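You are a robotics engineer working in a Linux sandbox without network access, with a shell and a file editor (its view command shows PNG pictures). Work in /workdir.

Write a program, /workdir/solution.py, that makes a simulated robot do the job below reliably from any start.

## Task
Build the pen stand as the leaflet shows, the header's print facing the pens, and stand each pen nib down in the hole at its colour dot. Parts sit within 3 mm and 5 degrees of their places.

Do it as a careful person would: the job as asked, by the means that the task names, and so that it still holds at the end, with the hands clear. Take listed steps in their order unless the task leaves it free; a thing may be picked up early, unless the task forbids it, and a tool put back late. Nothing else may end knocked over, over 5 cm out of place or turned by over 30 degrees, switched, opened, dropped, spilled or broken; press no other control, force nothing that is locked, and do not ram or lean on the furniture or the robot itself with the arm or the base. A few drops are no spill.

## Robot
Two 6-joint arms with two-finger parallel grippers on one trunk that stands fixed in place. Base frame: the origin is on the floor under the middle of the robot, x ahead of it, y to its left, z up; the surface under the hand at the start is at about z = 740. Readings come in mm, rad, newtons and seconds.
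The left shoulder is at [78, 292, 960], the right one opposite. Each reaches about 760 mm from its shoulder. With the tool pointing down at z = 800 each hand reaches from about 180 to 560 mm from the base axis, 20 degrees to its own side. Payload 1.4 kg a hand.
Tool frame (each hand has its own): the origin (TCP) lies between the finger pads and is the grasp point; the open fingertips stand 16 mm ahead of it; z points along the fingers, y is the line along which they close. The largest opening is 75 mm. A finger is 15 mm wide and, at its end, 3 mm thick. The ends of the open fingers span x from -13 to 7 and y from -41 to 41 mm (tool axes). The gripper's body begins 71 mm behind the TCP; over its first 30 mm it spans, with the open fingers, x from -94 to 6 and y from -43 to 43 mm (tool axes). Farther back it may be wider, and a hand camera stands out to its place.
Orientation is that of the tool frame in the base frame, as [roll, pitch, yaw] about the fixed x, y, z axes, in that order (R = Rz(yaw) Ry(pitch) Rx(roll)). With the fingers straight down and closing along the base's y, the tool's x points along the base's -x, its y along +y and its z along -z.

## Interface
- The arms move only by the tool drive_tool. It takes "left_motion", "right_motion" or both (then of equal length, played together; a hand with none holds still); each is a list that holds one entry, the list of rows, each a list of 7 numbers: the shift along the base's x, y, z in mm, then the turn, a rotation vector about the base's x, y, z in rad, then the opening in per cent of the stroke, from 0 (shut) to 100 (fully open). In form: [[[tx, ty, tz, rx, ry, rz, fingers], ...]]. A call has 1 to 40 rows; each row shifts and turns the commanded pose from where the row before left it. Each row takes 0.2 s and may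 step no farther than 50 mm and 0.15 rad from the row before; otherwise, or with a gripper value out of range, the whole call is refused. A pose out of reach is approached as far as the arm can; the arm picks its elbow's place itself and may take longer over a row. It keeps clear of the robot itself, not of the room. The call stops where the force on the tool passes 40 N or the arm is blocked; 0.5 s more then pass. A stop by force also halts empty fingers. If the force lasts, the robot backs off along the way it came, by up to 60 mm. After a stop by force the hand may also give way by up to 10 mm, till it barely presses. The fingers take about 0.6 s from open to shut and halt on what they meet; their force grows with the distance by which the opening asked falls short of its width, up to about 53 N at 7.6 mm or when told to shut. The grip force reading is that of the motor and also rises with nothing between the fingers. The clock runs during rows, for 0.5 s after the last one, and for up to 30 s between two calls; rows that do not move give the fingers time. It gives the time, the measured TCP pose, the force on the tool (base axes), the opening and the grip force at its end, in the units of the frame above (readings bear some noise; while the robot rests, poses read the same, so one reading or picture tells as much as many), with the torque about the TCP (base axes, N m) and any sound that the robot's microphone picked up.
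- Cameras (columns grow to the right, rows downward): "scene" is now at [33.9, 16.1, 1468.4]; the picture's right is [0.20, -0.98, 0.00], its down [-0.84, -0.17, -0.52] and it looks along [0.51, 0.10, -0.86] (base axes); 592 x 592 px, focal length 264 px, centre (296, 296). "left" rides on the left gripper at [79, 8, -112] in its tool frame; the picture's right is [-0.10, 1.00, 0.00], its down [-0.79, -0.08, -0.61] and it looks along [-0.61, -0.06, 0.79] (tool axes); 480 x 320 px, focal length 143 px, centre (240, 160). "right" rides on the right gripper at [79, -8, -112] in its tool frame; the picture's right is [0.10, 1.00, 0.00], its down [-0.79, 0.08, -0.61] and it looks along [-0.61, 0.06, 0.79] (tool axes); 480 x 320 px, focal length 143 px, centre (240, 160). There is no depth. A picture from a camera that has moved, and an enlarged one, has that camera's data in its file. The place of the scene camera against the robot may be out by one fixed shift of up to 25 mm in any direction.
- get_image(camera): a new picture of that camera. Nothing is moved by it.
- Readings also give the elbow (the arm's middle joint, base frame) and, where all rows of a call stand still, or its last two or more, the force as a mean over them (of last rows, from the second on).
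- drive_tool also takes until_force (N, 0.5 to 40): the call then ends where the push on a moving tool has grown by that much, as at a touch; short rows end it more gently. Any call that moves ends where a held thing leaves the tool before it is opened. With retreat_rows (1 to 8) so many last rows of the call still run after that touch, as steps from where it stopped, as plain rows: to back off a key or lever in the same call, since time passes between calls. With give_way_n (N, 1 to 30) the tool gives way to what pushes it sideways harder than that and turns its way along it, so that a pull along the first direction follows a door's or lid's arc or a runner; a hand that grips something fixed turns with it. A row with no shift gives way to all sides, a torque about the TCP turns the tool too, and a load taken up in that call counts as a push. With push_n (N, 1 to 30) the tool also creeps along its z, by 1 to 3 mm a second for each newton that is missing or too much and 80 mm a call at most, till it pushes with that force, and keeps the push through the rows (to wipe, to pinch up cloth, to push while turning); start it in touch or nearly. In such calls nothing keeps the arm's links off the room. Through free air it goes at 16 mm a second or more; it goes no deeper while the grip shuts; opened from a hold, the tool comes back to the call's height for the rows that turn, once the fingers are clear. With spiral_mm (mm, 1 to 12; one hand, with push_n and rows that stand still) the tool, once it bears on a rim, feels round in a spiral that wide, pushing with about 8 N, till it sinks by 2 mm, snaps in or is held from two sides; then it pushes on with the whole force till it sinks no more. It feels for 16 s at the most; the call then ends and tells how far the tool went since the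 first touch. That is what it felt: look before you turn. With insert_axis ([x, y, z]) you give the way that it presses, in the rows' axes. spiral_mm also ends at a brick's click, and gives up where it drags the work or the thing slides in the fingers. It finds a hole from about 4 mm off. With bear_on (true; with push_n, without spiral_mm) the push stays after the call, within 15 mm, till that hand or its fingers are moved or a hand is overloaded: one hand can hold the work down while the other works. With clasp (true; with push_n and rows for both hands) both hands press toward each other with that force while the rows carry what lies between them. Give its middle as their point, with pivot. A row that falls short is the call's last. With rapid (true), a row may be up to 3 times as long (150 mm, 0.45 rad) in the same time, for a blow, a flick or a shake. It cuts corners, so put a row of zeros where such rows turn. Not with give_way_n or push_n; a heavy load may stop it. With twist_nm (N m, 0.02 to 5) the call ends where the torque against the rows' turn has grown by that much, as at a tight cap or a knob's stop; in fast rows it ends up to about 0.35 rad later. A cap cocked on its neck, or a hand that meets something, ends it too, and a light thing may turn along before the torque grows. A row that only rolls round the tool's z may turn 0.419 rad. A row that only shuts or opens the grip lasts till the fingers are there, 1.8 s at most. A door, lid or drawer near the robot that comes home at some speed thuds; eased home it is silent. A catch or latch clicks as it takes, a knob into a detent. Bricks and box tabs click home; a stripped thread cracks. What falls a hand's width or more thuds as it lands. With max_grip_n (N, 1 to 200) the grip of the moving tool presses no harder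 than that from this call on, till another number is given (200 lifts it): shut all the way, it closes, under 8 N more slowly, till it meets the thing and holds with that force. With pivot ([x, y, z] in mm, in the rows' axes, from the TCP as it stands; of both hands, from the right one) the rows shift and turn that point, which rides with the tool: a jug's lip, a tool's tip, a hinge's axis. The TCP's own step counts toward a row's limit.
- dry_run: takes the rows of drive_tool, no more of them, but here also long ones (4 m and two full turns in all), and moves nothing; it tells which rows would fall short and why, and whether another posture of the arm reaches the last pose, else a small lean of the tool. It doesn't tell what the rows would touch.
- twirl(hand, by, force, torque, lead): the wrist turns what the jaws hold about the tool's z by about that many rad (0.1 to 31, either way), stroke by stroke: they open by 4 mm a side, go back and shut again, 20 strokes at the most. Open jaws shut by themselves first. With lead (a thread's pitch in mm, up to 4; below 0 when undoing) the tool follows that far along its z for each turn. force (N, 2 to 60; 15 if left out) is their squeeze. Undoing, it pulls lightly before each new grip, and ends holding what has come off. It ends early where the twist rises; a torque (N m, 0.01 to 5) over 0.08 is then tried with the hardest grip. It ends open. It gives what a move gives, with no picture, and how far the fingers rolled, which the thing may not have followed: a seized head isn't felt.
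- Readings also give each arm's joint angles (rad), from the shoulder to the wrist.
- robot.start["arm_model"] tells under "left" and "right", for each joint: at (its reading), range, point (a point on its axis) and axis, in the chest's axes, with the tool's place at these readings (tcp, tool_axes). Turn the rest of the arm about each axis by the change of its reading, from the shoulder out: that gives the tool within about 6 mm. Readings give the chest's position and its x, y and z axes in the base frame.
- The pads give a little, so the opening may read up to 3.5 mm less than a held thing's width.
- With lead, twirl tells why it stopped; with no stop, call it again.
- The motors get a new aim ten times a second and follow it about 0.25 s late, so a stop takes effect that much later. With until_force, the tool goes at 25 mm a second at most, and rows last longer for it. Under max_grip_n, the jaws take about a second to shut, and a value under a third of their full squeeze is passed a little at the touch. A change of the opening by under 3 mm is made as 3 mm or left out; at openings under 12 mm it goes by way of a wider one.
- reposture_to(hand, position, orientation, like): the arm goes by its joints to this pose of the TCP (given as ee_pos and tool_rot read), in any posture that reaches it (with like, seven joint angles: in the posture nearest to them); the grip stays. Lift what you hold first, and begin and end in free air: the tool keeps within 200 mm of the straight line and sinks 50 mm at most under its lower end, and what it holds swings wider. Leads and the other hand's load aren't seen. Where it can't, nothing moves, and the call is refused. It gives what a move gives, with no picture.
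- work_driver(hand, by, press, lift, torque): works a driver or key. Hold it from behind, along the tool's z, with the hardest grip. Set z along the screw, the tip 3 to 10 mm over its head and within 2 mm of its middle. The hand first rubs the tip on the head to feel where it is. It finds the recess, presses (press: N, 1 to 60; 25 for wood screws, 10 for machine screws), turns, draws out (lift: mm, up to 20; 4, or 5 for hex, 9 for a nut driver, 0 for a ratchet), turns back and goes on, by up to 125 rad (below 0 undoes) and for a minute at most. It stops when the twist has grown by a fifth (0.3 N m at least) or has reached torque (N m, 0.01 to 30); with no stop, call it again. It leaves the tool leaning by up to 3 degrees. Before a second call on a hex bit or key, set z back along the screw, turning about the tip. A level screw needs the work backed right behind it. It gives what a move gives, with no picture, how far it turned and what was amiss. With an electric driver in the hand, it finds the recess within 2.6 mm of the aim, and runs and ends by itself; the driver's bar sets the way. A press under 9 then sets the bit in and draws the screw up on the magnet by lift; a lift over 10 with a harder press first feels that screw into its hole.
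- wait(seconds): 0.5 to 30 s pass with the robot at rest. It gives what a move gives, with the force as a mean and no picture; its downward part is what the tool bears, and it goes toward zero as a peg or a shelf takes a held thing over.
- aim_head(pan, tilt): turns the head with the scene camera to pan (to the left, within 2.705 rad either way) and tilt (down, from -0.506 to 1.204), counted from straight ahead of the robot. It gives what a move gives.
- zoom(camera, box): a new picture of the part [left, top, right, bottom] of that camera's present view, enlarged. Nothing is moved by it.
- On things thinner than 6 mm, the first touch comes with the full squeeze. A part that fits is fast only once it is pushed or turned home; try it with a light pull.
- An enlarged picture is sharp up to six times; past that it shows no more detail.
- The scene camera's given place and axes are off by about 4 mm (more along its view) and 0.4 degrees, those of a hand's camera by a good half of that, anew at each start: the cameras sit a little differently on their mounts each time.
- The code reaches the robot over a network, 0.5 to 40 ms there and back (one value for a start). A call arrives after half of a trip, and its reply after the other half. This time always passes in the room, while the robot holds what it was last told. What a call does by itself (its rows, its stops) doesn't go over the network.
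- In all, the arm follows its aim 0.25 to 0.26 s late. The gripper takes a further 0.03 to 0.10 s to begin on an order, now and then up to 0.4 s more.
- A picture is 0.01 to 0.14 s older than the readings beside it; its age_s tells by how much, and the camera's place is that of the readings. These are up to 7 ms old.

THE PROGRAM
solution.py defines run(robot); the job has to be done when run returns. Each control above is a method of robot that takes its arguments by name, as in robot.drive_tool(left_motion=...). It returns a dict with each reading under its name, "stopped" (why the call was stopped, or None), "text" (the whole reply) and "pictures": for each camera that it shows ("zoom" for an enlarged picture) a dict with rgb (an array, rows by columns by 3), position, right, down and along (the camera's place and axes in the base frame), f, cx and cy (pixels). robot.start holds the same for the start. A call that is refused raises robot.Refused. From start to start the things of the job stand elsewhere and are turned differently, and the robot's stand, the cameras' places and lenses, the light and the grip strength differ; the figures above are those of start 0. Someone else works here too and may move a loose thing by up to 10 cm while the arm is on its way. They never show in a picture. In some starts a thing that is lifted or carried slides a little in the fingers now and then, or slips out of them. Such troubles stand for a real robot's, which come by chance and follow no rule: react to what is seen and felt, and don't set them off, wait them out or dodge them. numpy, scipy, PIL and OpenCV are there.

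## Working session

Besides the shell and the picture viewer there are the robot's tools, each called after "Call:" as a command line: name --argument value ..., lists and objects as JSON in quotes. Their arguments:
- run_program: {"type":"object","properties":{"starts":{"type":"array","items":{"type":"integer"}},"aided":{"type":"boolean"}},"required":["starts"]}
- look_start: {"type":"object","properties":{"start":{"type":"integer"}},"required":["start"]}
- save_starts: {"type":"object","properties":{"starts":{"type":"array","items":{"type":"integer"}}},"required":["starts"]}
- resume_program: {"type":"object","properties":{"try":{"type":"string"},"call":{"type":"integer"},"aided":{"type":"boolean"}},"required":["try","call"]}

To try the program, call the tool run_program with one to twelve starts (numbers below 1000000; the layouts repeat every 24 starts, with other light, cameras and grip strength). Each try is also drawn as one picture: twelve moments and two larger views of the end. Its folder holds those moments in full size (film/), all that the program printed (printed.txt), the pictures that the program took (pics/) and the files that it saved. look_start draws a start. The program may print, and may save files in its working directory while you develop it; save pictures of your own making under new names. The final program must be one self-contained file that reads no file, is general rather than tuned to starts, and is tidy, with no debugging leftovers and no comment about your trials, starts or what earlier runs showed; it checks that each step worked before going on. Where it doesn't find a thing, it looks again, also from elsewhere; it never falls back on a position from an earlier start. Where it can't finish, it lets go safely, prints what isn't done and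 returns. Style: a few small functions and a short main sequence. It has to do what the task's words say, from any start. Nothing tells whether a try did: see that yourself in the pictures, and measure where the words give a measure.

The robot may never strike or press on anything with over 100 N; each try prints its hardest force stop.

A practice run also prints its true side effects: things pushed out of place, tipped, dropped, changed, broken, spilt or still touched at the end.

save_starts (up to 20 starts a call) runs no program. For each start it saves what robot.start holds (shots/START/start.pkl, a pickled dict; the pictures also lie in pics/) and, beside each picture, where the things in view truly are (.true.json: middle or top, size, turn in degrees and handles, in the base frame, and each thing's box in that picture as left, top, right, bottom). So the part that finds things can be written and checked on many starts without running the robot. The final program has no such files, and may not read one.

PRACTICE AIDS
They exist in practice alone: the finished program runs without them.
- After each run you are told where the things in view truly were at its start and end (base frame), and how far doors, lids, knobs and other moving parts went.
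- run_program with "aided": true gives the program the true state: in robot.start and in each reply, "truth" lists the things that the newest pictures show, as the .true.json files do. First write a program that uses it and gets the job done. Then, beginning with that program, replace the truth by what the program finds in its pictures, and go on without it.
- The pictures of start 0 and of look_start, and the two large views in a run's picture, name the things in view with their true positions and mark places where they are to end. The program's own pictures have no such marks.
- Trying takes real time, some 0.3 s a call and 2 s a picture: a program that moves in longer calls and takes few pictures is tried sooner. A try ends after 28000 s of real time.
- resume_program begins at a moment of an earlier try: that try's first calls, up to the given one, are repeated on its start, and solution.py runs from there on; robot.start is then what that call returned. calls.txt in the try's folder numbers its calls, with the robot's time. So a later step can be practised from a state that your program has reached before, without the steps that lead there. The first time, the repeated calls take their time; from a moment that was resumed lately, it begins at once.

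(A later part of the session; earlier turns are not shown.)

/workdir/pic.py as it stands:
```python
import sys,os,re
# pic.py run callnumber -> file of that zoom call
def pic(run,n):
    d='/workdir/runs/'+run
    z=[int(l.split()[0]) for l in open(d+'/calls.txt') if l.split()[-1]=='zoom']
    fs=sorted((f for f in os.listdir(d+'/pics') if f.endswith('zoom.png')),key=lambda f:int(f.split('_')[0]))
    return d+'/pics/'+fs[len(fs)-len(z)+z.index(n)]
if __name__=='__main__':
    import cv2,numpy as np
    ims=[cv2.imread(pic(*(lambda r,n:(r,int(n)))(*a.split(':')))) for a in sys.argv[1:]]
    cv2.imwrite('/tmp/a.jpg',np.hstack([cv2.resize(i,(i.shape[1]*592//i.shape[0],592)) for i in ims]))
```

```bash
cd /workdir; cat src/plan.py src/see.py
```

```text
# ---------------------------------------------------------------- choosing grips, viewpoints and places

BACK, WIDE = 45, 24
SLIDES = [pose((0, 0, -8), ry(a)) for a in (-0.12, 0.12)]
Transfer = collections.namedtuple('Transfer', 'ease arm number width before after openings')


def stations(T, grasps, far):
    """The tool's poses round its grips on a thing at T: at them, drawn back from them, and as the thing is lifted to far."""
    return np.stack([T @ grasps, T @ grasps @ back(BACK), up((far - T)[..., 2, 3].mean() / 2) @ T @ grasps, far @ grasps])


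def fits(arm, qs, opening, obstacles, own=None):
    """Whether the arm has room at each of these joint readings, also from the thing that it grips if that is given."""
    for q in qs:
        fingers, palm, links = arm.solids(q, opening)
        if (fingers[:, :16, 2].min() < TABLE - 1.8 or gap(fingers, obstacles[1:], 3) < 1.9 or gap(palm, obstacles, 8) < 7
                or gap(links[1:], obstacles, 11) < 10 or own is not None and gap(np.concatenate([palm, links[2:]]), own, 7) < 6):
            return False
    return True


def plan_transfer(cell, part, slot):
    """The best way to take a part and put it in a slot, or None. The slot should stay in reach if the part slides in the fingers.

    Before and after are the tool's poses in the part's frame at the two ends; they differ by a turn that doesn't show.
    """
    obstacles, options, arms, choice = cell.obstacles(part), [], cell.arms, part.grips
    ends = [(part.T, up(part.berth.lift) @ part.T), (up(slot.fall) @ slot.T, slot.far())]
    if part.parent in arms:
        arms, choice, ends[0] = [part.parent], [Grip(inv(part.local), 0, part.parent.plan.width)], ends[1]
    grasps, merits, widths = map(np.array, zip(*choice))
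    qs = {(arm, k): arm.joints(stations(T, part.turns @ grasps[:, None], far)) for arm in arms for k, (T, far) in enumerate(ends)}
    for arm in arms:
        ease = np.minimum(slack(qs[arm, 0]).min(0)[:, :, None], slack(qs[arm, 1]).min(0)[:, None])
        travel = np.abs(qs[arm, 0][0][:, :, None] - qs[arm, 1][0][:, None]).sum(-1)
        slid = slack(arm.joints(np.stack([T @ part.turns @ grasps[:, None] @ slide for T in ends[1] for slide in SLIDES]))).min(0)
        worth = np.minimum(ease, 0.25) * np.where(slid > 0.03, 1, 0.4)[:, None]
        score = worth + merits[:, None, None] - 0.015 * travel
        options += [(score[n], worth[n], arm, *n) for n in zip(*np.nonzero(ease > 0.04))]

    @functools.cache
    def play(arm, g, turn, k):
        """By how much the fingers can open at that end."""
        at, own, widest = qs[arm, k][:, g, turn], part.shape.at(ends[k][0]), 0
        if fits(arm, at[[0, 2, 3]], widths[g], obstacles):
            for extra in itertools.takewhile(lambda e: fits(arm, at[:2], min(widths[g] + e, STROKE), obstacles, own), (10, WIDE, 50)):
                widest = extra
        return widest

    for least, (_, ease, arm, g, i, j) in itertools.product((WIDE, 10), sorted(options, key=lambda option: -option[0])):
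        if play(arm, g, j, 1) and play(arm, g, i, 0) >= least:
            openings = widths[g] + play(arm, g, i, 0), widths[g] + play(arm, g, j, 1)
            return Transfer(ease, arm, g, widths[g], part.turns[i] @ grasps[g], part.turns[j] @ grasps[g], openings)
    return None


def table_slots(cell, part, obstacles):
    """Places for a part on the table, in the scene camera's sight. The near ones that have much room come first."""
    here, others, ranked = apply(part.T, part.shape.middle), [t for t in cell.things if t is not part], []
    for x, y, rest in itertools.product(range(245, 570, 25), range(-320, 420, 35), part.rests):
        for yaw in np.arange(0, 2 * np.pi / (1 + (len(part.turns) == 2)), np.pi / 4):
            T = flat(x, y, yaw) @ rest
            room = gap(part.shape.at(T), obstacles, 45)
            if room > 12 and not hidden(cell.eye.T[:3, 3], apply(T, part.guides), others).any():
                ranked.append((norm((x, y) - here[:2]) / 20 - room, len(ranked), Slot(T)))
    return [slot for *_, slot in sorted(ranked)]


def plan_detour(cell, part):
    """A slot to put a part in meanwhile, from which a new grip takes it to its place."""
    slots = table_slots(cell, part, cell.obstacles(part)[1:])[:500] if part.fallen or part is cell.block else []
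    for slot in [part.berth] * (part.parent in cell.arms) + slots:
        with supposing(cell):
            part.sit(slot)
            onward = plan_transfer(cell, part, part.place)
        if onward and (onward.ease > 0.1 or slot is part.berth) and plan_transfer(cell, part, slot):
            return slot
    raise Trouble(f'no hand can take the {part.name} to its place')


def glide(A, B, turn):
    """Poses on the table from A to B, turning by the given angle."""
    n = 2 + int(max(norm(B[:3, 3] - A[:3, 3]) / 6, abs(turn) / 0.05))
    return np.stack([flat(*(A[:2, 3] + t * (B[:2, 3] - A[:2, 3])), yaw_of(A) + t * turn) for t in np.linspace(0, 1, n)])


def plan_glide(cell, thing, goal):
    """A free way over the table for a thing to a goal, straight or by way of a place to turn at, or None."""
    start, obstacles = thing.T, cell.obstacles(*cell.group(thing))[1:]
    need = min(10, gap(thing.shape.at(start), obstacles) - 1)
    turn = wrap(yaw_of(goal) - yaw_of(start))
    for turn in [turn] + [turn - np.sign(turn) * 2 * np.pi] * int(abs(turn) > 2):
        ways = [glide(start, goal, turn)]
        for dx, dy in sorted(itertools.product(range(-75, 76, 25), repeat=2), key=norm):
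            A, B = (flat(*(start[:2, 3] + goal[:2, 3]) / 2 + (dx, dy), yaw_of(T)) for T in (start, goal))
            ways.append(np.concatenate([glide(start, A, 0), glide(A, B, turn), glide(B, goal, 0)]))
        for way in ways:
            if all(gap(thing.shape.at(way[i]), obstacles, 11) >= need for k in (8, 1) for i in range(0, len(way), k)):
                return way
    return None


def plan_stroke(cell, thing, way):
    """The grip that slides a thing farthest along a way, as (arm, grip, how many of its poses), or None."""
    obstacles, options, best = cell.obstacles(*cell.group(thing)), [], None
    for arm in [arm for arm in cell.arms if not arm.load]:
        qs = arm.joints(stations(way[:, None], np.stack([grip.pose for grip in thing.grips]), up(30) @ way[:, None]))
        ease = np.minimum.accumulate(slack(qs).min(0))
        options += [(n / len(way) + min(ease[n - 1, g], 0.2) + thing.grips[g].merit, arm, thing.grips[g], qs[:2, :n, g])
                    for g, n in enumerate((ease > 0.06).sum(0)) if n > 1]
    for _, arm, grip, qs in sorted(options, key=lambda option: -option[0]):
        owns = (np.concatenate([t.shape.at(T @ inv(thing.T) @ t.T) for t in cell.group(thing)]) for T in way)
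        n = next((i for i, own in zip(range(qs.shape[1]), owns) if not fits(arm, qs[:, i], grip.width + WIDE, obstacles, own)), qs.shape[1])
        if n > (best[2] if best else 1):
            best = arm, grip, n
        if n == qs.shape[1]:
            break
    return best


@contextlib.contextmanager
def supposing(cell):
    """Things may be moved about in thought; afterwards they are back where they were."""
    saved = [dict(vars(thing)) for thing in cell.things]
    try:
        yield
    finally:
        for thing, state in zip(cell.things, saved):
            vars(thing).update(state)


def plan_rack(cell):
    """Where the rack should stand for the header to be in reach, as (ease, pose). It is moved as little as will do."""
    rack, here, home, best = cell.rack, cell.rack.T, cell.rack.home, (0, cell.rack.T)
    moves = [flat(home[0, 3] - d, home[1, 3], yaw_of(home) + np.radians(a)) for d in (0, 28) for a in (19, -19)]
    with supposing(cell):
        for rack.local in [here] + moves:
            if rack.local is here or gap(rack.shape.at(rack.T), cell.obstacles(*cell.group(rack))[1:]) > 8:
                plan = plan_transfer(cell, cell.header, cell.header.place)
                if plan and plan[0] > best[0] + 0.02:
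                    best = plan[0], rack.local
                if best[0] > 0.09:
                    break
    return best


def ease_of_building(cell, least):
    """How far from their limits the joints can stay while the parts go into the stand; nought if that is too little."""
    worst = 0.2
    with supposing(cell):
        for part in cell.parts:
            if part.parent is cell.base:
                continue
            if part.local is AWAY or part.fallen or part.parent in cell.arms:
                ease = worst
            elif part is cell.header and part.parent is cell.rack:
                ease, T = plan_rack(cell)
                ease *= 1 if T is cell.rack.local else 0.45
            else:
                ease = (plan_transfer(cell, part, part.place) or [0])[0]
            worst = min(worst, ease)
            if worst < least:
                log('   no plan for', part.name)  #DBG
                return 0
            part.sit(part.place)
    return worst


def plan_base(cell):
    """Where the base should stand for the arms to do it all, as (ease, pose)."""
    base, here, best = cell.base, cell.base.T, (0, None)
    others, fixed = cell.obstacles(*cell.group(base))[1:], cell.obstacles(*cell.group(base), cell.block)[len(ROOM):]

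    def cost(T):
        away = norm(T[:2, 3] - here[:2, 3]) / 200 + abs(wrap(yaw_of(T) + 1.5)) * 2 + norm((T[:2, 3] - (400, 40)) / (100, 200))
        return away - gap(base.shape.at(T), fixed, 90) / 60 - 0.6 * (T is here)

    spots = [flat(x, y, np.radians(yaw)) for x in range(320, 481, 20) for y in range(-100, 201, 20) for yaw in range(-102, -65, 9)]
    spots = sorted([here] + [T for T in spots if gap(base.shape.at(T), others) > 12], key=cost)
    for n, T in enumerate(spots[:300]):
        with supposing(cell):
            base.local = T
            ease = ease_of_building(cell, best[0] + 0.01)
        log('   layout', p6(T), round(ease, 2))  #DBG
        if ease and (T is here or plan_glide(cell, base, T) is not None):
            best = ease, T
        if best[0] > max(0.15 - 0.002 * n, 0.03):
            break
    return best


def plan_layout(cell):
    """Where the base should stand, and where the step block should wait if it is in the way."""
    base, block = cell.base, cell.block
    ease, spot = plan_base(cell)
    if ease < 0.05:
        with supposing(cell):
            block.local = AWAY
            better, goal = plan_base(cell)
            way = plan_glide(cell, base, goal) if better > ease + 0.03 else None
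        if way is not None:
            swept = np.concatenate([cell.obstacles(block)[1:]] + [base.shape.at(T) for T in way[::-2]])
            for wait in table_slots(cell, block, swept)[:60]:
                with supposing(cell):
                    if plan_transfer(cell, block, wait):
                        block.local, base.local = wait.local, goal
                        if ease_of_building(cell, ease + 0.03):
                            return goal, wait
    if spot is None:
        raise Trouble('there is no place for the base from which the arms reach everything')
    return spot, None


def information(cell, camera, part):
    """What an enlarged picture from a camera would tell of a part's pose against the stand."""
    view = View(cell.lenses[camera.name], camera)
    J = np.vstack([Edges(view, b, cell.scene(), [part, camera]).J for b in [part] + cell.group(cell.base)])
    H = 4 * J.T @ J + np.linalg.inv(block_diag(spread(1e3, 1e3), spread(3, 0.5)))
    return H[:6, :6] - H[:6, 6:] @ np.linalg.solve(H[6:, 6:], H[6:, :6])


def plan_watch(cell, arm, part, slot):
    """Joint readings from which an arm's camera best sees a part, and how it stands to a slot if the other arm holds it."""
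    worker, start, options = arm.other, arm.q, [arm.q]
    stops = [worker.q] + ([worker.joints(slot.T @ inv(part.local))] if slot else [])
    obstacles = np.concatenate([cell.obstacles()] + [solids for q in stops for solids in worker.solids(q, STROKE)])
    target = apply(up(slot.depth) @ slot.T if slot else part.T, part.guides).mean(0)
    turns = np.stack([rz(roll) @ rx(side) @ ry(0.21) for roll in np.linspace(-1.5, 1.5, 7) for side in (-0.5, 0, 0.5)])
    for bearing, slope, distance in itertools.product(np.radians(range(-150, 151, 25)), np.radians((35, 52, 68)), (240, 320)):
        sight = rz(bearing) @ ry(-slope) @ DOWN
        qs = arm.joints(np.stack([pose(target - distance * sight[:, 2] - R @ arm.mount[:3, 3], R) for R in sight @ turns]))
        qs = sorted(qs[slack(qs) > 0.12], key=lambda q: np.abs(q - start).sum())
        options += list(itertools.islice((q for q in qs[:8] if arm.room(q, obstacles) > 38), 1))
    known = information(cell, cell.eye, part) + information(cell, worker.camera, part) + np.linalg.inv(spread(3, 3))
    levers = [np.hstack([np.eye(3), np.cross(np.eye(3), guide).T])[:2 if slot else 3] for guide in part.guides]

    def blur(q):
        arm.assume(q)
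        cov = np.linalg.inv(known + information(cell, arm.camera, part))
        arm.assume(start)
        return max(np.trace(A @ cov @ A.T) for A in levers) * (1 + 0.05 * np.abs(q - start).sum() + 0.4 * (q is not start))

    options = sorted(options[int(arm.room(start, obstacles) < 30):], key=blur)
    log('   watch', len(options), [round(blur(q) ** 0.5, 3) for q in options[:3]], options[0] is start)  #DBG
    return options[:3]


# ---------------------------------------------------------------- moving about and looking

PARKED, LOOKOUT = (170, 480, 1010, 0.87, 0), (290, 200, 1060, -0.2, 0.25)


def posture(arm, x, y, z, yaw, tilt):
    """Joint readings for a pose that is given for the left side."""
    side = -SIGN[arm.hand]
    return arm.joints(pose((x, side * y, z), rz(side * yaw) @ ry(-tilt) @ DOWN))


def go(cell, arm, q, margin=22, polite=False):
    """Take an arm to joint readings by a free way. The other arm makes room if it has to."""
    beside = np.concatenate([*arm.other.solids(arm.other.q, arm.other.width)])
    obstacles = np.concatenate([cell.obstacles(arm.load), beside])
    for least in (margin, margin / 2)[:1 + polite] if arm.room(q, beside) > 25 else ():
        route = Router(arm, q, obstacles, least).route()
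        log('   route', arm.hand, route and len(route), least, round(arm.room(arm.q, obstacles)), round(arm.room(q, obstacles)))  #DBG
        if route:
            return arm.sweep(route)
    if polite:
        raise Trouble(f'the {arm.name} finds no free way')
    park(cell, arm.other)
    go(cell, arm, q, margin, polite=True)


def park(cell, *arms):
    """Take arms out of the scene camera's view of the table."""
    for arm in arms:
        if np.abs(posture(arm, *PARKED) - arm.q).max() > 0.1:
            go(cell, arm, posture(arm, *PARKED), 30, polite=True)


def watch(cell, arm, part, slot=None):
    """Put a hand's camera where it sees a part well, and the slot that it is to go into."""
    for q in plan_watch(cell, arm, part, slot):
        with contextlib.suppress(Trouble):
            return q is arm.q or go(cell, arm, q, polite=True)


def corners(*bodies):
    return solids_of(bodies)[:, :16].reshape(-1, 3)


def likeness(view, thing, scene):
    """How well the picture's colour at a thing agrees with the thing's own, from 0 to 1."""
    colour = view.colour(apply(thing.T, thing.shape.spots), scene, thing)
    return np.exp(-(norm(chroma(colour) - chroma(thing.tint)) / 0.14) ** 2)


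def best_pose(cell, thing, view, poses):
    """Try a thing, with what it holds, in each of the poses, and leave it in the one that fits the picture best. Gives a score."""
    group, scene, ranked = cell.group(thing), cell.scene(), []
    for thing.local in poses:
        thing.doubt = spread(0, 0)
        thing.stir(14)
        fit = Fit([view.camera.parent, thing], scene).add(view, *group)
        hits = np.concatenate([e.hits & (view.taken[tuple(e.uv.astype(int).clip(0, view.size - 1).T[::-1])] == 0) for e in fit.sets])
        colour = 0.4 + 0.6 * np.mean([likeness(view, t, scene) for t in group if t.tint is not None] or 1)
        ranked.append((colour * (2 * hits.sum() - len(hits)), colour * hits.sum() / (len(hits) + 8), len(ranked), thing.local))
        fit.undo()
    _, score, _, thing.local = max(ranked)
    log('find', thing.name, view.camera.name, np.round(sorted(r[:2] for r in ranked)[::-1][:4], 2).tolist(), p6(thing.T))  #DBG
    return score


def tell_ends(view, pen):
    """Tell a lying pen's nib from its cap by the bands of colour along it: table, nib, grip, barrel, cap, table."""
    def misfit(T):
        bands = np.take((0, 1, 2, 3, 2, 0), np.searchsorted((2, 12.3, 48, 118, 148), apply(inv(T), line)[:, 2]))
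        return sum(np.abs(colours[bands == k] - np.median(colours[bands == k], 0)).sum() for k in range(4))

    line = np.arange(-22, 170, 0.5)[:, None] * Z
    colours = view.sample(view.project(apply(pen.T, line))[None])[0]
    log('   ends', [round(min(misfit(pose((0, 0, z), rx(a)) @ back(74)) for z in range(54, 95))) for a in (0, np.pi)])  #DBG
    pen.local = pen.local @ min((pose((0, 0, z), rx(a)) @ back(74) for z in range(54, 95) for a in (0, np.pi)), key=misfit)


def locate(cell, thing, camera):
    """Search one camera's view of the table for a thing, and make sure in a close view. Tells whether it is found."""
    def shoot(points):
        view = cell.shoot(camera, points)
        view.discount([t for t in cell.things if t not in cell.group(thing)], (cell.leaflet, cell.header))
        return view

    table, slots = shoot(TABLE_TOP), [thing.berth.T, thing.place.T] if thing.fallen else []
    if best_pose(cell, thing, table, scan_table(table, cell.group(thing), thing.rests, thing.yaws) + slots) < 0.35:
        return False
    spot = min((thing.T @ inv(rest) for rest in thing.rests), key=lambda T: -T[2, 2])
    poses = [thing.T] + [spot @ turn @ rest for turn in HALF_TURNS for rest in thing.rests]
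    close = shoot(corners(*cell.group(thing)))
    score = best_pose(cell, thing, close, poses)
    if thing in cell.pens and thing.T[2, 2] < 0.8:
        tell_ends(close, thing)
    return score > 0.45


def find(cell, thing):
    """Search the whole table for a thing: with the scene camera, then with the camera of each free hand."""
    for arm in [None] + [arm for arm in cell.arms if not arm.load]:
        thing.local = AWAY
        park(cell, *cell.arms)
        if arm:
            go(cell, arm, posture(arm, *LOOKOUT), 45)
        if locate(cell, thing, arm.camera if arm else cell.eye):
            return park(cell, *cell.arms)
    thing.local = AWAY
    raise Trouble(f'the {thing.name} is not to be seen')


def survey(cell):
    """Find everything, and set the scene camera right by the things' known sizes and the level table."""
    holders = [thing for thing in cell.things if thing.parent is None]
    for thing in holders:
        find(cell, thing)
    holders.remove(cell.leaflet)
    for part in cell.parts:
        if part.parent:
            part.doubt = spread((1, 1, 0.2), np.multiply(part.wobble, 5) + (0, 0, 0.5))
    fit = Fit([cell.head, *holders, *(part for part in cell.parts if part.parent)], cell.things)
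    for thing in holders:
        view = cell.shoot(cell.eye, corners(*cell.group(thing)))
        for member in cell.group(thing):
            fit.add(view, member)
    fit.keep()
    log('survey', p6(cell.head.T), np.round([fit.support(t) for t in cell.things], 2))  #DBG
    cell.head.doubt, cell.rack.home, cell.surveyed = spread(0, 0), cell.rack.T, True


def calibrate(cell, arm):
    """Find how a hand's camera sits against the fingers, and how far the arm's readings are out."""
    go(cell, arm, posture(arm, *LOOKOUT), 45)
    fingers = list(arm.fingers.values())
    view = cell.shoot(arm.camera, np.vstack([apply(f.T, f.shape.samples[:, :3]) for f in fingers]))
    fit = Fit([arm.camera], []).add(view, *fingers)
    snap(cell, fit); log('mount', p6(inv(arm.mount) @ arm.camera.local))  #DBG
    fit.keep()
    things = [t for t in cell.things if t not in (cell.block, cell.leaflet)]
    fit = Fit([arm], cell.scene()).add(cell.shoot(arm.camera, corners(*things, cell.leaflet)), *things)
    snap(cell, fit)  #DBG
    if fit.support(*things) < 0.55:
        fit.undo()
        raise Trouble(f'the camera of the {arm.name} does not show the table as expected')
    fit.keep()
    arm.calibrated = True
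    log('bias', arm.hand, np.degrees(arm.bias[:6]), arm.bias[6:])  #DBG


def measure(cell, arms, *groups, around=None):
    """Measure groups of things, and with them the arms, in new pictures from the scene camera and the hands' cameras.

    What doesn't agree is searched for more widely, and a view that still doesn't is left out. The first of each group has to show.
    """
    def fit_to(views):
        fit = Fit([*arms, *things], cell.scene())
        for group, view in itertools.product(groups, views):
            fit.add(view, *group)
        snap(cell, fit)  #DBG
        return fit, [view for view in views if fit.support(*things, view=view, unseen=0.8) > 0.62]

    things = [thing for group in groups for thing in group]
    views = [cell.shoot(camera, corners(*things) if around is None else around) for camera in [cell.eye] + [arm.camera for arm in arms]]
    for body in (*arms, *things):
        body.stir(1)
    fit, good = fit_to(views)
    suspects = [t for t in things if fit.support(t, unseen=0.8) < 0.52] + [arm for arm, view in zip(arms, views[1:]) if view not in good]
    if suspects:
        log('   SUSPECTS', [b.name for b in suspects])  #DBG
        fit.undo()
        for body in suspects:
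            body.stir(7)
        fit, good = fit_to(views)
    if 0 < len(good) < len(views):
        log('   DROPPED', [v.camera.name for v in views if v not in good])  #DBG
        fit.undo()
        fit, good = fit_to(good)
    missing = [group[0] for group in groups if fit.support(group[0]) < 0.3 or not good]
    if missing:
        fit.undo()
        raise Trouble(f'the {missing[0].name} is not where it was')
    fit.keep()
    return fit


def inspect(cell, part):
    """See from two sides how a fallen part lies; it may have fallen into its place."""
    arm = min((arm for arm in cell.arms if not arm.load), key=lambda arm: SIGN[arm.hand] * part.T[1, 3])
    watch(cell, arm, part)
    measure(cell, [arm], cell.group(cell.base), [part])
    log('FALLEN', part.name, p6(part.T), apply(part.T, part.shape.middle))  #DBG
    if max(offset(part.T, part.place.T, part.guides)) < 3:
        part.sit(part.place)
    park(cell, arm)


def review(cell):
    """See that the things are where they are thought to be, and search for those that are not."""
    for thing in cell.things:
        if thing.parent is None and thing is not cell.leaflet:
            try:
                fit = measure(cell, [], cell.group(thing))
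            except Trouble:
                find(cell, thing)
                fit = measure(cell, [], cell.group(thing))
            for part in cell.group(thing)[1:]:
                log('   review', part.name, round(fit.support(part, unseen=0.8), 2))  #DBG
                if fit.support(part, unseen=0.8) < 0.25:
                    part.come_loose(AWAY)
            if thing.fallen:
                inspect(cell, thing)
```

```bash
cd /workdir; cat src/job.py src/dbg.py src/log.py; cat /tmp/x2.py
```

```text
# ---------------------------------------------------------------- gripping and placing

def lower(arm, T):
    """Lower the tool to T; where it meets a rim it lifts and tries again a little to the side. Tells whether it got there."""
    for shift in ((0, 0, 0), (0, 1.5, 0), (0, -1.5, 0), (1.5, 0, 0), (-1.5, 0, 0)):
        if any(shift):
            above = up(arm.T[2, 3] - T[2, 3] + 4) @ T
            arm.trace([above, above @ pose(shift), above @ pose(shift)], SHAKE)
        arm.slide(T @ pose(shift), 3, SHAKE)
        log('    lower', shift, p6(inv(T) @ arm.T), round(arm.T[2, 3] - T[2, 3], 1))  #DBG
        if arm.T[2, 3] - T[2, 3] < 3.2:
            return True
    return False


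def surround(cell, arm, thing, grasp, opening):
    """Bring the open fingers round a thing, looking on the way."""
    arm.grip(opening)
    go(cell, arm, arm.joints(thing.T @ grasp @ back(BACK)))
    measure(cell, [arm], cell.group(thing))
    arm.settle(thing.T @ grasp @ back(14), 2)
    measure(cell, [arm], cell.group(thing), around=apply(thing.T @ grasp, box(*[(-60, 60)] * 3).corners))
    if thing in cell.parts:
        arm.settle(thing.T @ grasp, 1.3, tries=3)
    else:
        arm.settle(thing.T @ grasp @ back(7), 0.8)
        if not lower(arm, up(-1.5) @ thing.T @ grasp):
            raise Trouble(f'the fingers do not get round the rim of the {thing.name}')
    log('   at grasp', p6(inv(thing.T @ grasp) @ arm.T))  #DBG


def take_hold(cell, arm, thing, grasp, width, opening):
    surround(cell, arm, thing, grasp, opening)
    arm.grip(0)
    log('   width', thing.name, arm.width)  #DBG
    if not arm.holds(width):
        arm.grip(opening)
        raise Trouble(f'the fingers missed the {thing.name}')


def let_go(arm, opening):
    """Open a little, so that what was held comes to rest between the fingers; then open wide and draw back."""
    arm.relax()
    arm.load = None
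    if opening > arm.width + 8:
        arm.grip(arm.width + 4.5)
    arm.grip(opening)
    arm.slide(arm.T @ back(BACK), 7, SHAKE)


def pick(cell, part, plan):
    """Grip a part and lift it clear of its berth. Should that have to be done again, another grip is preferred."""
    arm, grip, berth = plan.arm, part.grips[plan.number], part.berth
    log('PICK', part.name, arm.hand, round(plan.ease, 2), p6(plan.before), plan.openings)  #DBG
    part.grips[plan.number] = grip._replace(merit=grip.merit - 0.1)
    take_hold(cell, arm, part, plan.before, plan.width, plan.openings[0])
    berth.parent, berth.local = part.parent, part.local @ plan.before @ inv(plan.after)
    part.parent, part.local, part.doubt, arm.load, arm.plan = arm, inv(plan.after), spread(0, 0), part, plan
    part.loosen((2, 0.7, 2), (0.8, 1.5, 0.8), plan.after)
    for _ in range(2):
        short = berth.lift + offset(berth.T, part.T, part.guides)[1]
        if short > 8:
            arm.settle(up(short) @ arm.T, 4, pace=5, tries=2)
            measure(cell, [arm], [part])
            log('   in hand', p6(part.local @ plan.after), arm.width)  #DBG


def seat(cell, arm, part, slot):
    """Bring a held part over a slot by sight and lower it in."""
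    def tool(height):
        return up(height) @ slot.T @ inv(part.local)

    def check(height):
        measure(cell, cell.arms, *[cell.group(holder) for holder in slot.chain()[1:]], [part])
        log('   part off', height, p6(inv(up(height) @ slot.T) @ part.T), 'in hand', p6(part.local @ arm.plan.after))  #DBG
        return offset(part.T, up(height) @ slot.T, part.guides)

    hover = slot.depth + 4
    for height in (slot.lift, hover, hover):
        part.stir(3)
        check(height)
        for n in range(4):
            arm.settle(tool(hover + 3 * (n == 0)), 1.2 if n == 0 else 0.6, apply(part.local, part.guides), pace=5, tries=3)
            if check(hover)[0] < (3 if not slot.parent else 0.9 if n else 0.5):
                break
        if all(lower(arm, tool(h)) for h in np.linspace(slot.depth - 7, slot.fall, 1 + slot.depth // 30)):
            arm.slide(tool(slot.fall - 2), 3, SHAKE)
            aside, above = check(0)
            if not slot.parent or aside < 2.7 and above < slot.fall + 2.5:
                return
        arm.slide(tool(hover + 3), 4, SHAKE)
    raise Trouble(f'the {part.name} does not go in')


def deliver(cell, part, slot):
    """Put a part into a slot, with the other hand's camera looking on, and see that it sits there."""
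    plan = plan_transfer(cell, part, slot)
    if not plan:
        raise Trouble(f'no hand can take the {part.name} there')
    arm = plan.arm
    if arm.load:
        part.local, arm.plan = inv(plan.after), plan
    else:
        pick(cell, part, plan)
    sabotage(cell, arm, part, slot)  #DBG
    go(cell, arm, arm.joints(slot.far() @ inv(part.local)))
    watch(cell, arm.other, part, slot)
    seat(cell, arm, part, slot)
    part.sit(slot)
    part.doubt = spread((0.7, 0.7, 1.5), np.multiply(part.wobble, 5) + 0.3) if slot.parent else spread((3, 3, 0.5), (0.5, 0.5, 2))
    let_go(arm, plan.openings[1])
    measure(cell, cell.arms, cell.group(part))
    log('SEATED', part.name, p6(inv(slot.local) @ part.local))  #DBG
    if slot.parent and max(offset(part.local, slot.local, part.guides)) > 4:
        part.come_loose(part.T)
        raise Trouble(f'the {part.name} is not home')


# ---------------------------------------------------------------- the steps of the job

def slide(cell, thing, goal):
    """Pinch a thing's rim and slide it over the table, stroke by stroke."""
    marks = rect(0, 0, 150, 150, 0)
    for _ in range(5):
        if offset(thing.T, goal, marks)[0] < 6:
            return
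        way = plan_glide(cell, thing, goal)
        stroke = way is not None and plan_stroke(cell, thing, way)
        if not stroke:
            break
        arm, (grasp, _, width), n = stroke
        opening = width + (WIDE if thing is cell.base else 5)
        log('STROKE', thing.name, arm.hand, p6(grasp), n, len(way), p6(way[n - 1]))  #DBG
        take_hold(cell, arm, thing, grasp, width, opening)
        arm.trace(way[:n] @ grasp, SHAKE)
        for attempt in range(3):
            thing.local, thing.doubt = level(arm.T @ inv(grasp)), on_table(4, 3) + spread(0.5, 0.3)
            measure(cell, [arm], cell.group(thing))
            log('   slid', p6(inv(way[n - 1]) @ thing.T))  #DBG
            if attempt == 2 or n < len(way) or offset(thing.T, goal, marks)[0] < 3:
                break
            arm.slide(level(goal) @ inv(level(thing.T)) @ arm.intended(), 4, SHAKE)
        let_go(arm, opening)
        thing.local, thing.doubt = level(thing.T), on_table(2, 1)
        measure(cell, [arm], cell.group(thing))
    raise Trouble(f'the {thing.name} cannot be slid to where it is needed')


def arrange(cell):
    """Slide the base to where the arms can do all that is left, having moved the step block if it is in the way."""
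    spot, wait = plan_layout(cell)
    if wait:
        deliver(cell, cell.block, wait)
    slide(cell, cell.base, spot)


def insert(cell, part):
    """Put a part into the stand; by way of another slot if no one grip will do."""
    if part is cell.header and part.parent is cell.rack:
        slide(cell, cell.rack, plan_rack(cell)[1])
    if not plan_transfer(cell, part, part.place):
        deliver(cell, part, plan_detour(cell, part))
    deliver(cell, part, part.place)


def leans(cell):
    """Whether the header, which has play in its slot, has tipped out of the upright."""
    return cell.header.parent is cell.base and offset(cell.header.T, cell.header.place.T, [(0, 0, 120)])[0] > 2.6


def straighten(cell):
    """Nudge a leaning header upright between the fingers, without gripping it."""
    header = cell.header
    for _ in range(2):
        plan = leans(cell) and plan_transfer(cell, header, header.place)
        if not plan:
            return
        log('STRAIGHTEN', plan.arm.hand, p6(inv(header.place.local) @ header.local), p6(plan.before), plan.openings)  #DBG
        surround(cell, plan.arm, header, plan.before, plan.openings[0])
        plan.arm.grip(plan.width + 4)
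        plan.arm.settle(header.place.T @ plan.before, 1, pace=3)
        let_go(plan.arm, plan.openings[1])
        header.sit(header.place)
        header.stir(5)
        measure(cell, [plan.arm], cell.group(cell.base))
        log('   now', p6(inv(header.place.local) @ header.local))  #DBG


def match_pens(cell):
    """Give each pen the hole whose dot has its colour, and put the pens in the leaflet's order: the back row first."""
    park(cell, *cell.arms)
    for holder in (cell.base, cell.tray):
        measure(cell, [], cell.group(holder))
    spots = [(cell.header, (x, -1.5, 126.5), 4) for x in BACK_HOLES] + [(cell.base, (x, -70, 11), 3) for x in FRONT_HOLES]
    spots = [apply(thing.T, np.add(p, [r * np.array([np.cos(a), 0, np.sin(a)]) for a in range(12)])) for thing, p, r in spots]
    caps = [apply(pen.T, [(0, 0, z) for z in range(124, 143, 2)]) for pen in cell.pens]
    dots, tints = ([view.colour(points) for view in [cell.shoot(cell.eye, np.vstack(sets))] for points in sets] for sets in (spots, caps))
    log('dots', np.round(dots).tolist(), 'caps', np.round(tints).tolist())  #DBG
    cost = norm(np.array([chroma(c) for c in dots])[:, None] - [chroma(c) for c in tints])
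    order, holes = linear_sum_assignment(cost)[1], [pen.place for pen in cell.pens]
    log('order', order, cost.round(2).tolist())  #DBG
    cell.parts[6:] = cell.pens = [cell.pens[k] for k in order]
    for pen, k, hole in zip(cell.pens, order, holes):
        pen.tint, pen.place = tints[k], hole


def withdraw(cell, arm):
    """Bring a hand out from among the things, with its load if it still has one."""
    arm.relax()
    if arm.load and not arm.holds(arm.plan.width):
        arm.load.come_loose(AWAY)
        arm.load = None
    if not arm.load and arm.opening < 12:
        arm.grip(arm.width + 8)
    if arm.room(arm.q, cell.obstacles(arm.load)) < 8:
        with contextlib.suppress(Trouble):
            arm.slide(up(arm.load.place.depth + 10) @ arm.T if arm.load else arm.T @ back(30), 6, SHAKE)


def take_stock(cell):
    """Clear the view, and learn where everything is."""
    if cell.surveyed:
        for arm in cell.arms:
            withdraw(cell, arm)
        park(cell, *cell.arms)
        review(cell)
    else:
        survey(cell)
    for arm in cell.arms:
        if not arm.calibrated:
            calibrate(cell, arm)


def missing(cell):
    return [part for part in cell.parts if part.parent is not cell.base]


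def build(cell):
    """Do what is left of the job, in the leaflet's order."""
    take_stock(cell)
    if cell.block in missing(cell):
        arrange(cell)
    while todo := missing(cell):
        checkpoint(cell)  #DBG
        straighten(cell)
        if todo[0].tint is None:
            match_pens(cell)
        else:
            insert(cell, todo[0])
    checkpoint(cell)  #DBG
    straighten(cell)
    park(cell, *cell.arms)
    review(cell)
    log('END', *(f'\n   {p.name} {p6(inv(p.place.local) @ p.local)}' for p in cell.parts))  #DBG


def put_away(cell, arm):
    """Put what a hand holds back where it came from. Failing that, lower it till it meets something and let it go."""
    with contextlib.suppress(Trouble):
        deliver(cell, arm.load, arm.load.berth)
    if arm.load:
        with contextlib.suppress(Trouble):
            while (room := arm.room(arm.q, cell.obstacles(arm.load))) > 2:
                arm.slide(up(-room) @ arm.intended(), 5)
        let_go(arm, arm.width + 10)


def give_up(cell):
    """Empty the hands and take them away."""
    for arm in cell.arms:
        with contextlib.suppress(Trouble, cell.robot.Refused):
            withdraw(cell, arm)
            if arm.load:
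                put_away(cell, arm)
            park(cell, arm)
    print('Not done:', ', '.join(part.name for part in missing(cell)) or 'the last check')


def run(robot):
    robot = Counting(robot)  #DBG
    cell = Cell(robot)
    restore(cell)  #DBG
    for _ in range(8):
        try:
            build(cell)
            if not missing(cell) and not leans(cell):
                return print('The pen stand is built and filled.')
        except (Trouble, robot.Refused) as trouble:
            print(f'Taking stock, as {trouble}.')
            log('TROUBLE', trouble, 'call', robot.n)  #DBG
    give_up(cell)
def draw(view, fit=None, bodies=(), scene=(), s=2):
    im = cv2.resize(view.rgb[..., ::-1].astype(np.uint8), None, fx=s, fy=s, interpolation=cv2.INTER_CUBIC)
    def pt(u): return tuple(int(v) for v in np.round(((u + .5) * s - .5) * 16).clip(-1e5, 1e5))
    for e in (fit.sets if fit else []):
        if e.view is view:
            for u, t, h in zip(e.uv, e.tangent, e.hits):
                cv2.line(im, pt(u - t), pt(u + t), (0, 255, 0) if h else (0, 0, 255), 1, cv2.LINE_AA, 4)
    for b in bodies:
        e = Edges(view, b, scene)
        for u, t in zip(e.uv, e.tangent): cv2.line(im, pt(u - t), pt(u + t), (0, 255, 255), 1, cv2.LINE_AA, 4)
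    return im
def draw_solids(im, view, bodies, s=2):
    for b in bodies:
        for so in b.shape.solids:
            W = apply(b.T, so.corners)
            if apply(inv(view.camera.T), W)[:, 2].min() < 5: continue
            cv2.polylines(im, [cv2.convexHull((((view.project(W) + .5) * s - .5)).astype(np.int32))], True, (255, 0, 255), 1)
    return im
def p6(T): return np.round(np.r_[T[:3, 3], np.degrees(rotvec(T[:3, :3]))], 2)
np.set_printoptions(suppress=True, linewidth=200, precision=2)
import json, pickle, time
def true_things(st):
    T={}
    for c in ('scene','left','right'):
        for t in json.load(open(f'/workdir/shots/{st%24}/pics/000_{c}.true.json'))['things']: T[(t['name'],tuple(t['centre']))]=t
    return [T[k] for k in sorted(T)]
def true_pose(st,n): return [flat(*t['centre'][:2],np.radians(t['yaw'])) for t in true_things(st) if n in t['name']][0]
def load_pic(f):
    p=json.load(open(f[:-4]+'.json')); p['rgb']=cv2.imread(f)[...,::-1]; return p
_LOG=[]
def log(*a):
    with open('log.txt','a') as f: print(*a,file=f)
_N=[0]
def snap(cell, fit):
    views=list({id(e.view):e.view for e in fit.sets}.values()); ims=[draw(v,fit,s=1) for v in views]
    ims=[cv2.resize(i,(i.shape[1]*400//i.shape[0],400),interpolation=cv2.INTER_AREA if i.shape[0]>400 else cv2.INTER_CUBIC) for i in ims]
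    _N[0]+=1; cv2.imwrite('look%03d.jpg'%_N[0],np.hstack(ims),[cv2.IMWRITE_JPEG_QUALITY,88])
    bodies=list({id(e.body):e.body for e in fit.sets}.values())
    log('  look',_N[0],' '.join('%s:%s'%(b.name.replace(' ','')[:6],'/'.join('%d'%(100*fit.support(b,view=v,unseen=.8)) for v in views)) for b in bodies),'all','/'.join('%d'%(100*fit.support(*bodies,view=v,unseen=.8)) for v in views),'z %.1f'%norm(fit.z))
RESUME=None
POST=None
DROPS={}
SEED=0
def sabotage(cell, arm, part, slot):
    i=cell.parts.index(part); rng=np.random.default_rng(int(abs(cell.robot.start['left_ee_pos'][0]*1000+cell.robot.start['right_ee_pos'][1]*77777))+i+SEED)
    k=rng.uniform(0,0.8)
    if rng.uniform()>=DROPS.get(i,0) or getattr(part,'dropped',0) or slot is not part.place: return
    part.dropped=1
    beside = np.concatenate([*arm.other.solids(arm.other.q, arm.other.width)])
    route=Router(arm, arm.joints(slot.far() @ inv(part.local)), np.concatenate([cell.obstacles(arm.load), beside]), 20).route() or [arm.q]
    pts=[arm.q]+route; L=np.cumsum([0]+[norm((b-a)*LEVERS) for a,b in zip(pts,pts[1:])]); s=k*L[-1]
    q=np.array([np.interp(s,L,[p[j] for p in pts]) for j in range(6)])
    arm.sweep([p for p,l in zip(pts[1:],L[1:]) if l<s]+[q]); log('SABOTAGE',part.name,p6(part.T))
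    w=arm.width; arm.grip(w+10); arm.grip(0)
    raise Trouble('test drop')
class Counting:
    def __init__(s,r):
        s.r,s.n,s.Refused,s.start,s.t=r,0,r.Refused,r.start,0
        if RESUME:
            s.state=pickle.loads(__import__('base64').b64decode(RESUME)); s.n=s.state['n']; s.start=s.state['start']; _N[0]=s.state['N']
        s.key=None
    def __getattr__(s,k):
        f=getattr(s.r,k)
        def g(**kw):
            out=f(**kw); s.n+=1; s.t=out.get('time',s.t); return out
        return g
def _bodies(cell): return cell.things+cell.arms+[a.camera for a in cell.arms]+[cell.head]
_KEYS=('local','doubt','bias','aim','trim','q','width','opening','home','calibrated','reading','mount','tint','fallen','dropped')
def checkpoint(cell):
    B=_bodies(cell); idx=lambda b: None if b is None else [i for i,x in enumerate(B) if x is b][0]
    st=cell.robot.start; st={k:v for k,v in st.items() if k!='truth'}; st['pictures']={c:dict(p,rgb=np.zeros_like(p['rgb'])) for c,p in st['pictures'].items()}
    S=dict(n=cell.robot.n,N=_N[0],start=st,order=[idx(p) for p in cell.pens],plans=[a.plan and tuple(a.plan._replace(arm=None)) for a in cell.arms],
           bodies=[dict({k:getattr(b,k) for k in _KEYS if hasattr(b,k)},parent=idx(b.parent)) for b in B])
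    pickle.dump(S,open('ck%04d.pkl'%cell.robot.n,'wb')); log('CHECKPOINT',cell.robot.n,'t',cell.robot.t)
def restore(cell):
    if not RESUME: return
    S=cell.robot.state; B=_bodies(cell)
    holes=[p.place for p in cell.pens]
    cell.parts[6:]=cell.pens=[B[i] for i in S['order']]
    for p,h in zip(cell.pens,holes): p.place=h
    for b,d in zip(B,S['bodies']):
        if d.get('fallen'): b.come_loose(AWAY)
        if b in cell.parts and d['parent']==0: b.sit(b.place)
        for k,v in d.items():
            if k in _KEYS+('parent',): setattr(b,k,(None if v is None else B[v]) if k=='parent' else v)
        if b.parent in cell.arms and b in cell.parts: b.parent.load=b
    for a,p in zip(cell.arms,S.get('plans',[None]*2)): a.plan=p and Transfer(*p)._replace(arm=a)
    for a in cell.arms: a.assume(a.q)
    cell.surveyed=True
    if POST: exec(POST, globals(), dict(cell=cell))
def parked_now(cell, n):
    cell.robot.n=n
    for a in cell.arms:
        a.read(cell.robot.r.start); a.aim=fk(a.hand,posture(a,*PARKED)); a.opening=a.width; a.trim=np.zeros(6)
DROPS={0:.2,1:.2,2:.4,4:.35,5:.35,6:.4,7:.3,8:.3,9:.3,10:.3}
```

```bash
cd /workdir; cat /tmp/t11.py; cat /tmp/ck.py; cat /tmp/tb.py
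```

```text
__name__='x'
exec(open('/tmp/tb.py').read())
log=print
import time
ims=[]
for a in sys.argv[1:]:
    run,_,k=a.partition(':'); n,m,p=table_call(run,int(k or 0))
    ck=max(int(f[-8:-4]) for f in glob.glob(f'/workdir/runs/{run}/ck*.pkl') if int(f[-8:-4])<n)
    c=load(run,ck); part=missing(c)[0]; print(run,ck,part.name,'leaflet',p6(c.leaflet.T))
    for a in c.arms: a.assume(posture(a,*PARKED))
    part.come_loose(AWAY)
    v=View(p,c.eye); t=time.time()
    v.discount([t for t in c.things if t not in c.group(part)],(c.leaflet,c.header))
    P=scan_table(v,c.group(part),part.rests,part.yaws)
    print(best_pose(c,part,v,P+[part.berth.T,part.place.T]), apply(part.T,part.shape.middle), time.time()-t)
    v.rgb[v.taken>0]*=(1,.6,.6)
    ims.append(cv2.resize(draw(v,None,[part],c.scene()),None,fx=.5,fy=.5,interpolation=cv2.INTER_AREA)[100:520])
ims+=[ims[0]*0]*(-len(ims)%3)
cv2.imwrite('/tmp/a.jpg',np.vstack([np.hstack(ims[i:i+3]) for i in range(0,len(ims),3)]),[1,92])
import sys,glob
sys.path.insert(0,'/workdir')
for f in ('kin','shapes','vis','arm','cell','plan','see','job','dbg','log'): exec(open(f'/workdir/src/{f}.py').read())
from pic import pic
log=lambda *a:0
snap=lambda *a:0
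class FR: pass
def load(run,n=None):
    global RESUME
    fs=sorted(glob.glob(f'/workdir/runs/{run}/ck*.pkl'))
    f=fs[-1] if n is None else fs[n] if n<30 else f'/workdir/runs/{run}/ck{n:04d}.pkl'
    r=FR(); r.state=pickle.load(open(f,'rb')); r.start=r.state['start']; c=Cell(r); RESUME=True; restore(c); return c
def view_of(c,run,n,cam=None): return View(load_pic(pic(run,n)),cam or c.eye)
exec(open('/tmp/ck.py').read())
import re
def table_call(run,k=0):
    L=[l.split() for l in open(f'/workdir/runs/{run}/calls.txt')]
    n=int(re.search(r'call (\d+)',[l for l in open(f'/workdir/runs/{run}/log.txt') if 'TROUBLE' in l][k]).group(1))
    for l in L[n:]:
        if l[-1]=='zoom':
            p=load_pic(pic(run,int(l[0])))
            if p['rgb'].shape[0]==592 and p['f']<640: return n,int(l[0]),p
if __name__=='__main__':
    ims=[]
    for a in sys.argv[1:]:
        run,_,k=a.partition(':'); n,m,p=table_call(run,int(k or 0)); print(run,n,m,p['f']); ims.append(p['rgb'][100:520,:,::-1])
    ims+=[ims[0]*0]*(-len(ims)%3)
    cv2.imwrite('/tmp/a.jpg',np.vstack([np.hstack(ims[i:i+3]) for i in range(0,len(ims),3)]),[1,92])
```

```bash
cd /workdir; for d in runs/023_start*; do echo "== $d"; grep -E "SABOTAGE|TROUBLE|FALLEN" $d/log.txt | cut -c1-190; done
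```

```text
== runs/023_start0
SABOTAGE right side panel [242.34 261.14 847.46 -11.59  26.97 -48.56]
TROUBLE test drop call 66
FALLEN right side panel [667.14 -49.88 746.06 -68.72  68.08  60.39] [671.77   8.44 745.22]
TROUBLE no hand can take the right side panel to its place call 84
FALLEN right side panel [667.26 -49.9  746.07 -68.78  68.18  60.17] [672.02   8.4  745.08]
TROUBLE no hand can take the right side panel to its place call 97
FALLEN right side panel [667.24 -51.07 746.19 -68.93  67.87  59.92] [671.98   7.24 745.24]
TROUBLE no hand can take the right side panel to its place call 109
FALLEN right side panel [667.27 -51.08 746.31 -69.03  67.78  59.76] [672.04   7.23 745.32]
TROUBLE no hand can take the right side panel to its place call 121
FALLEN right side panel [667.14 -51.04 746.5  -69.07  67.91  59.68] [671.97   7.25 745.39]
TROUBLE no hand can take the right side panel to its place call 133
FALLEN right side panel [667.21 -51.07 746.43 -69.08  67.8   59.68] [672.01   7.23 745.39]
TROUBLE no hand can take the right side panel to its place call 145
FALLEN right side panel [667.09 -51.06 746.63 -69.1   67.79  59.64] [671.89   7.24 745.56]
TROUBLE no hand can take the right side panel to its place call 157
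== runs/023_start1
SABOTAGE pen [ 561.63   -1.88  884.19   12.65   -5.89 -100.26]
TROUBLE test drop call 371
FALLEN pen [ 562.97  -76.45  746.22  108.15   32.96 -107.21] [ 501.81 -118.09  745.71]
TROUBLE the pen does not go in call 551
== runs/023_start10
SABOTAGE right side panel [239.94 294.34 905.87  11.81   1.07 -56.03]
TROUBLE test drop call 64
TROUBLE the right side panel is not where it was call 83
TROUBLE the right side panel is not where it was call 101
TROUBLE the right side panel is not where it was call 119
TROUBLE the right side panel is not where it was call 136
TROUBLE the right side panel is not where it was call 152
TROUBLE the right side panel is not where it was call 169
TROUBLE the right side panel is not where it was call 185
== runs/023_start11
SABOTAGE right side panel [272.52 237.79 852.79 -17.93 -11.03 -45.01]
TROUBLE test drop call 65
FALLEN right side panel [267.04 190.11 764.79  45.53  81.56 -46.12] [298.21 140.59 764.73]
TROUBLE no hand can take the right side panel to its place call 83
FALLEN right side panel [267.06 190.12 764.71  45.53  81.51 -46.13] [298.22 140.6  764.69]
TROUBLE no hand can take the right side panel to its place call 96
FALLEN right side panel [267.02 190.09 764.86  45.52  81.57 -46.14] [298.18 140.57 764.8 ]
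TROUBLE no hand can take the right side panel to its place call 110
FALLEN right side panel [266.97 190.07 764.99  45.52  81.6  -46.15] [298.14 140.55 764.91]
TROUBLE no hand can take the right side panel to its place call 122
FALLEN right side panel [266.94 190.06 765.07  45.52  81.62 -46.14] [298.11 140.54 764.96]
TROUBLE no hand can take the right side panel to its place call 134
FALLEN right side panel [266.92 190.05 765.12  45.5   81.62 -46.16] [298.09 140.53 765.03]
TROUBLE no hand can take the right side panel to its place call 147
FALLEN right side panel [266.88 190.03 765.23  45.5   81.66 -46.15] [298.06 140.52 765.11]
TROUBLE no hand can take the right side panel to its place call 160
== runs/023_start2
SABOTAGE step block [353.85 133.65 887.59  -3.97   7.51 -40.1 ]
TROUBLE test drop call 168
TROUBLE the step block is not where it was call 188
TROUBLE the step block is not to be seen call 204
TROUBLE the step block is not to be seen call 220
TROUBLE the step block is not to be seen call 236
TROUBLE the step block is not to be seen call 252
TROUBLE the step block is not to be seen call 268
TROUBLE the step block is not to be seen call 285
== runs/023_start3
SABOTAGE back plate [ 350.23 -147.    829.98   10.33  -22.01  -48.97]
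TROUBLE test drop call 332
TROUBLE the back plate is not where it was call 344
FALLEN back plate [ 350.42 -152.33  749.82   -4.46    5.41  116.19] [ 350.38 -152.02  752.81]
SABOTAGE pen [ 546.   -168.64  842.76    0.43   -2.25 -115.89]
TROUBLE test drop call 422
FALLEN pen [ 514.72 -166.53  734.06 -102.05   31.    112.3 ] [ 453.64 -125.36  741.2 ]
TROUBLE no hand can take the pen there call 472
FALLEN pen [ 567.96 -110.85  744.83 -126.95    0.23  127.34] [ 493.96 -110.55  745.06]
== runs/023_start4
TROUBLE the left hand cannot reach there call 96
TROUBLE no hand can take the right side panel to its place call 128
TROUBLE no hand can take the right side panel to its place call 162
TROUBLE no hand can take the right side panel to its place call 170
TROUBLE no hand can take the right side panel to its place call 177
TROUBLE no hand can take the right side panel to its place call 184
TROUBLE no hand can take the right side panel to its place call 191
TROUBLE no hand can take the right side panel to its place call 198
== runs/023_start5
SABOTAGE left side panel [ 289.45  104.68  813.76    4.51    8.21 -102.68]
TROUBLE test drop call 134
FALLEN left side panel [629.57 -31.   738.7   -0.83  93.73   2.46] [687.87 -27.86 734.91]
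TROUBLE no hand can take the left side panel to its place call 152
TROUBLE the left hand cannot reach there call 152
TROUBLE the left hand cannot reach there call 152
TROUBLE the left hand cannot reach there call 152
TROUBLE the left hand cannot reach there call 152
TROUBLE the left hand cannot reach there call 152
TROUBLE the left hand cannot reach there call 152
== runs/023_start6
TROUBLE the left hand stopped: row 16 (row 16: the arm would meet the other arm; short by 6.0 mm and 0.035 rad) call 72
TROUBLE the fingers do not get round the rim of the base call 141
TROUBLE the fingers do not get round the rim of the base call 174
TROUBLE the fingers do not get round the rim of the base call 207
TROUBLE the left hand stopped: row 21 (row 21: joint 6 at its end (1 is at the shoulder); short by 4.0 mm and 0.035 rad) call 218
TROUBLE the left hand cannot reach there call 218
TROUBLE the left hand cannot reach there call 218
TROUBLE the left hand cannot reach there call 218
== runs/023_start7
SABOTAGE pen [ 443.36   -8.34 1063.76   27.33   19.23  -96.66]
TROUBLE test drop call 451
FALLEN pen [430.97 -74.12 764.07  74.58  74.69 -65.08] [ 431.49 -147.49  754.48]
SABOTAGE pen [ 403.99  -55.76  914.46    6.6    34.82 -115.09]
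TROUBLE test drop call 581
FALLEN pen [ 402.34  -87.44  745.43  122.98    8.75 -123.17] [329.08 -97.89 745.54]
== runs/023_start8
TROUBLE the right hand stopped: stopped in row 4 (right hand): the held thing left the tool; the commanded pose is now the measured one call 284
TROUBLE the front plate is not where it was call 298
TROUBLE the front plate is not where it was call 309
TROUBLE the front plate is not where it was call 323
TROUBLE the front plate is not where it was call 337
TROUBLE the front plate is not where it was call 355
TROUBLE the front plate is not where it was call 369
TROUBLE the front plate is not where it was call 383
== runs/023_start9
SABOTAGE front plate [ 395.02 -177.37  822.56    2.59   11.6   -92.47]
TROUBLE test drop call 292
FALLEN front plate [ 397.66 -180.83  754.21   -5.75    7.72   88.66] [ 397.73 -180.39  757.17]
SABOTAGE pen [ 675.18 -334.99  973.41   45.09   -5.93 -154.03]
TROUBLE test drop call 511
FALLEN pen [ 594.32 -208.14  744.66  -69.97   68.34   70.14] [ 592.83 -134.16  745.1 ]
TROUBLE no hand can take the pen to its place call 528
FALLEN pen [ 594.26 -208.12  744.74  -69.96   68.46   70.12] [ 592.83 -134.14  745.09]
TROUBLE no hand can take the pen to its place call 540
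FALLEN pen [ 594.51 -208.13  744.48  -70.02   68.28   70.16] [ 592.95 -134.15  744.92]
TROUBLE no hand can take the pen to its place call 551
FALLEN pen [ 594.39 -208.14  744.64  -70.02   68.31   70.13] [ 592.87 -134.16  745.05]
TROUBLE no hand can take the pen to its place call 562
FALLEN pen [ 594.54 -208.17  744.52  -70.09   68.24   70.06] [ 593.   -134.19  744.92]
TROUBLE no hand can take the pen to its place call 573
FALLEN pen [ 594.46 -208.16  744.53  -70.08   68.21   70.01] [ 592.95 -134.17  744.94]
TROUBLE no hand can take the pen to its place call 584
```

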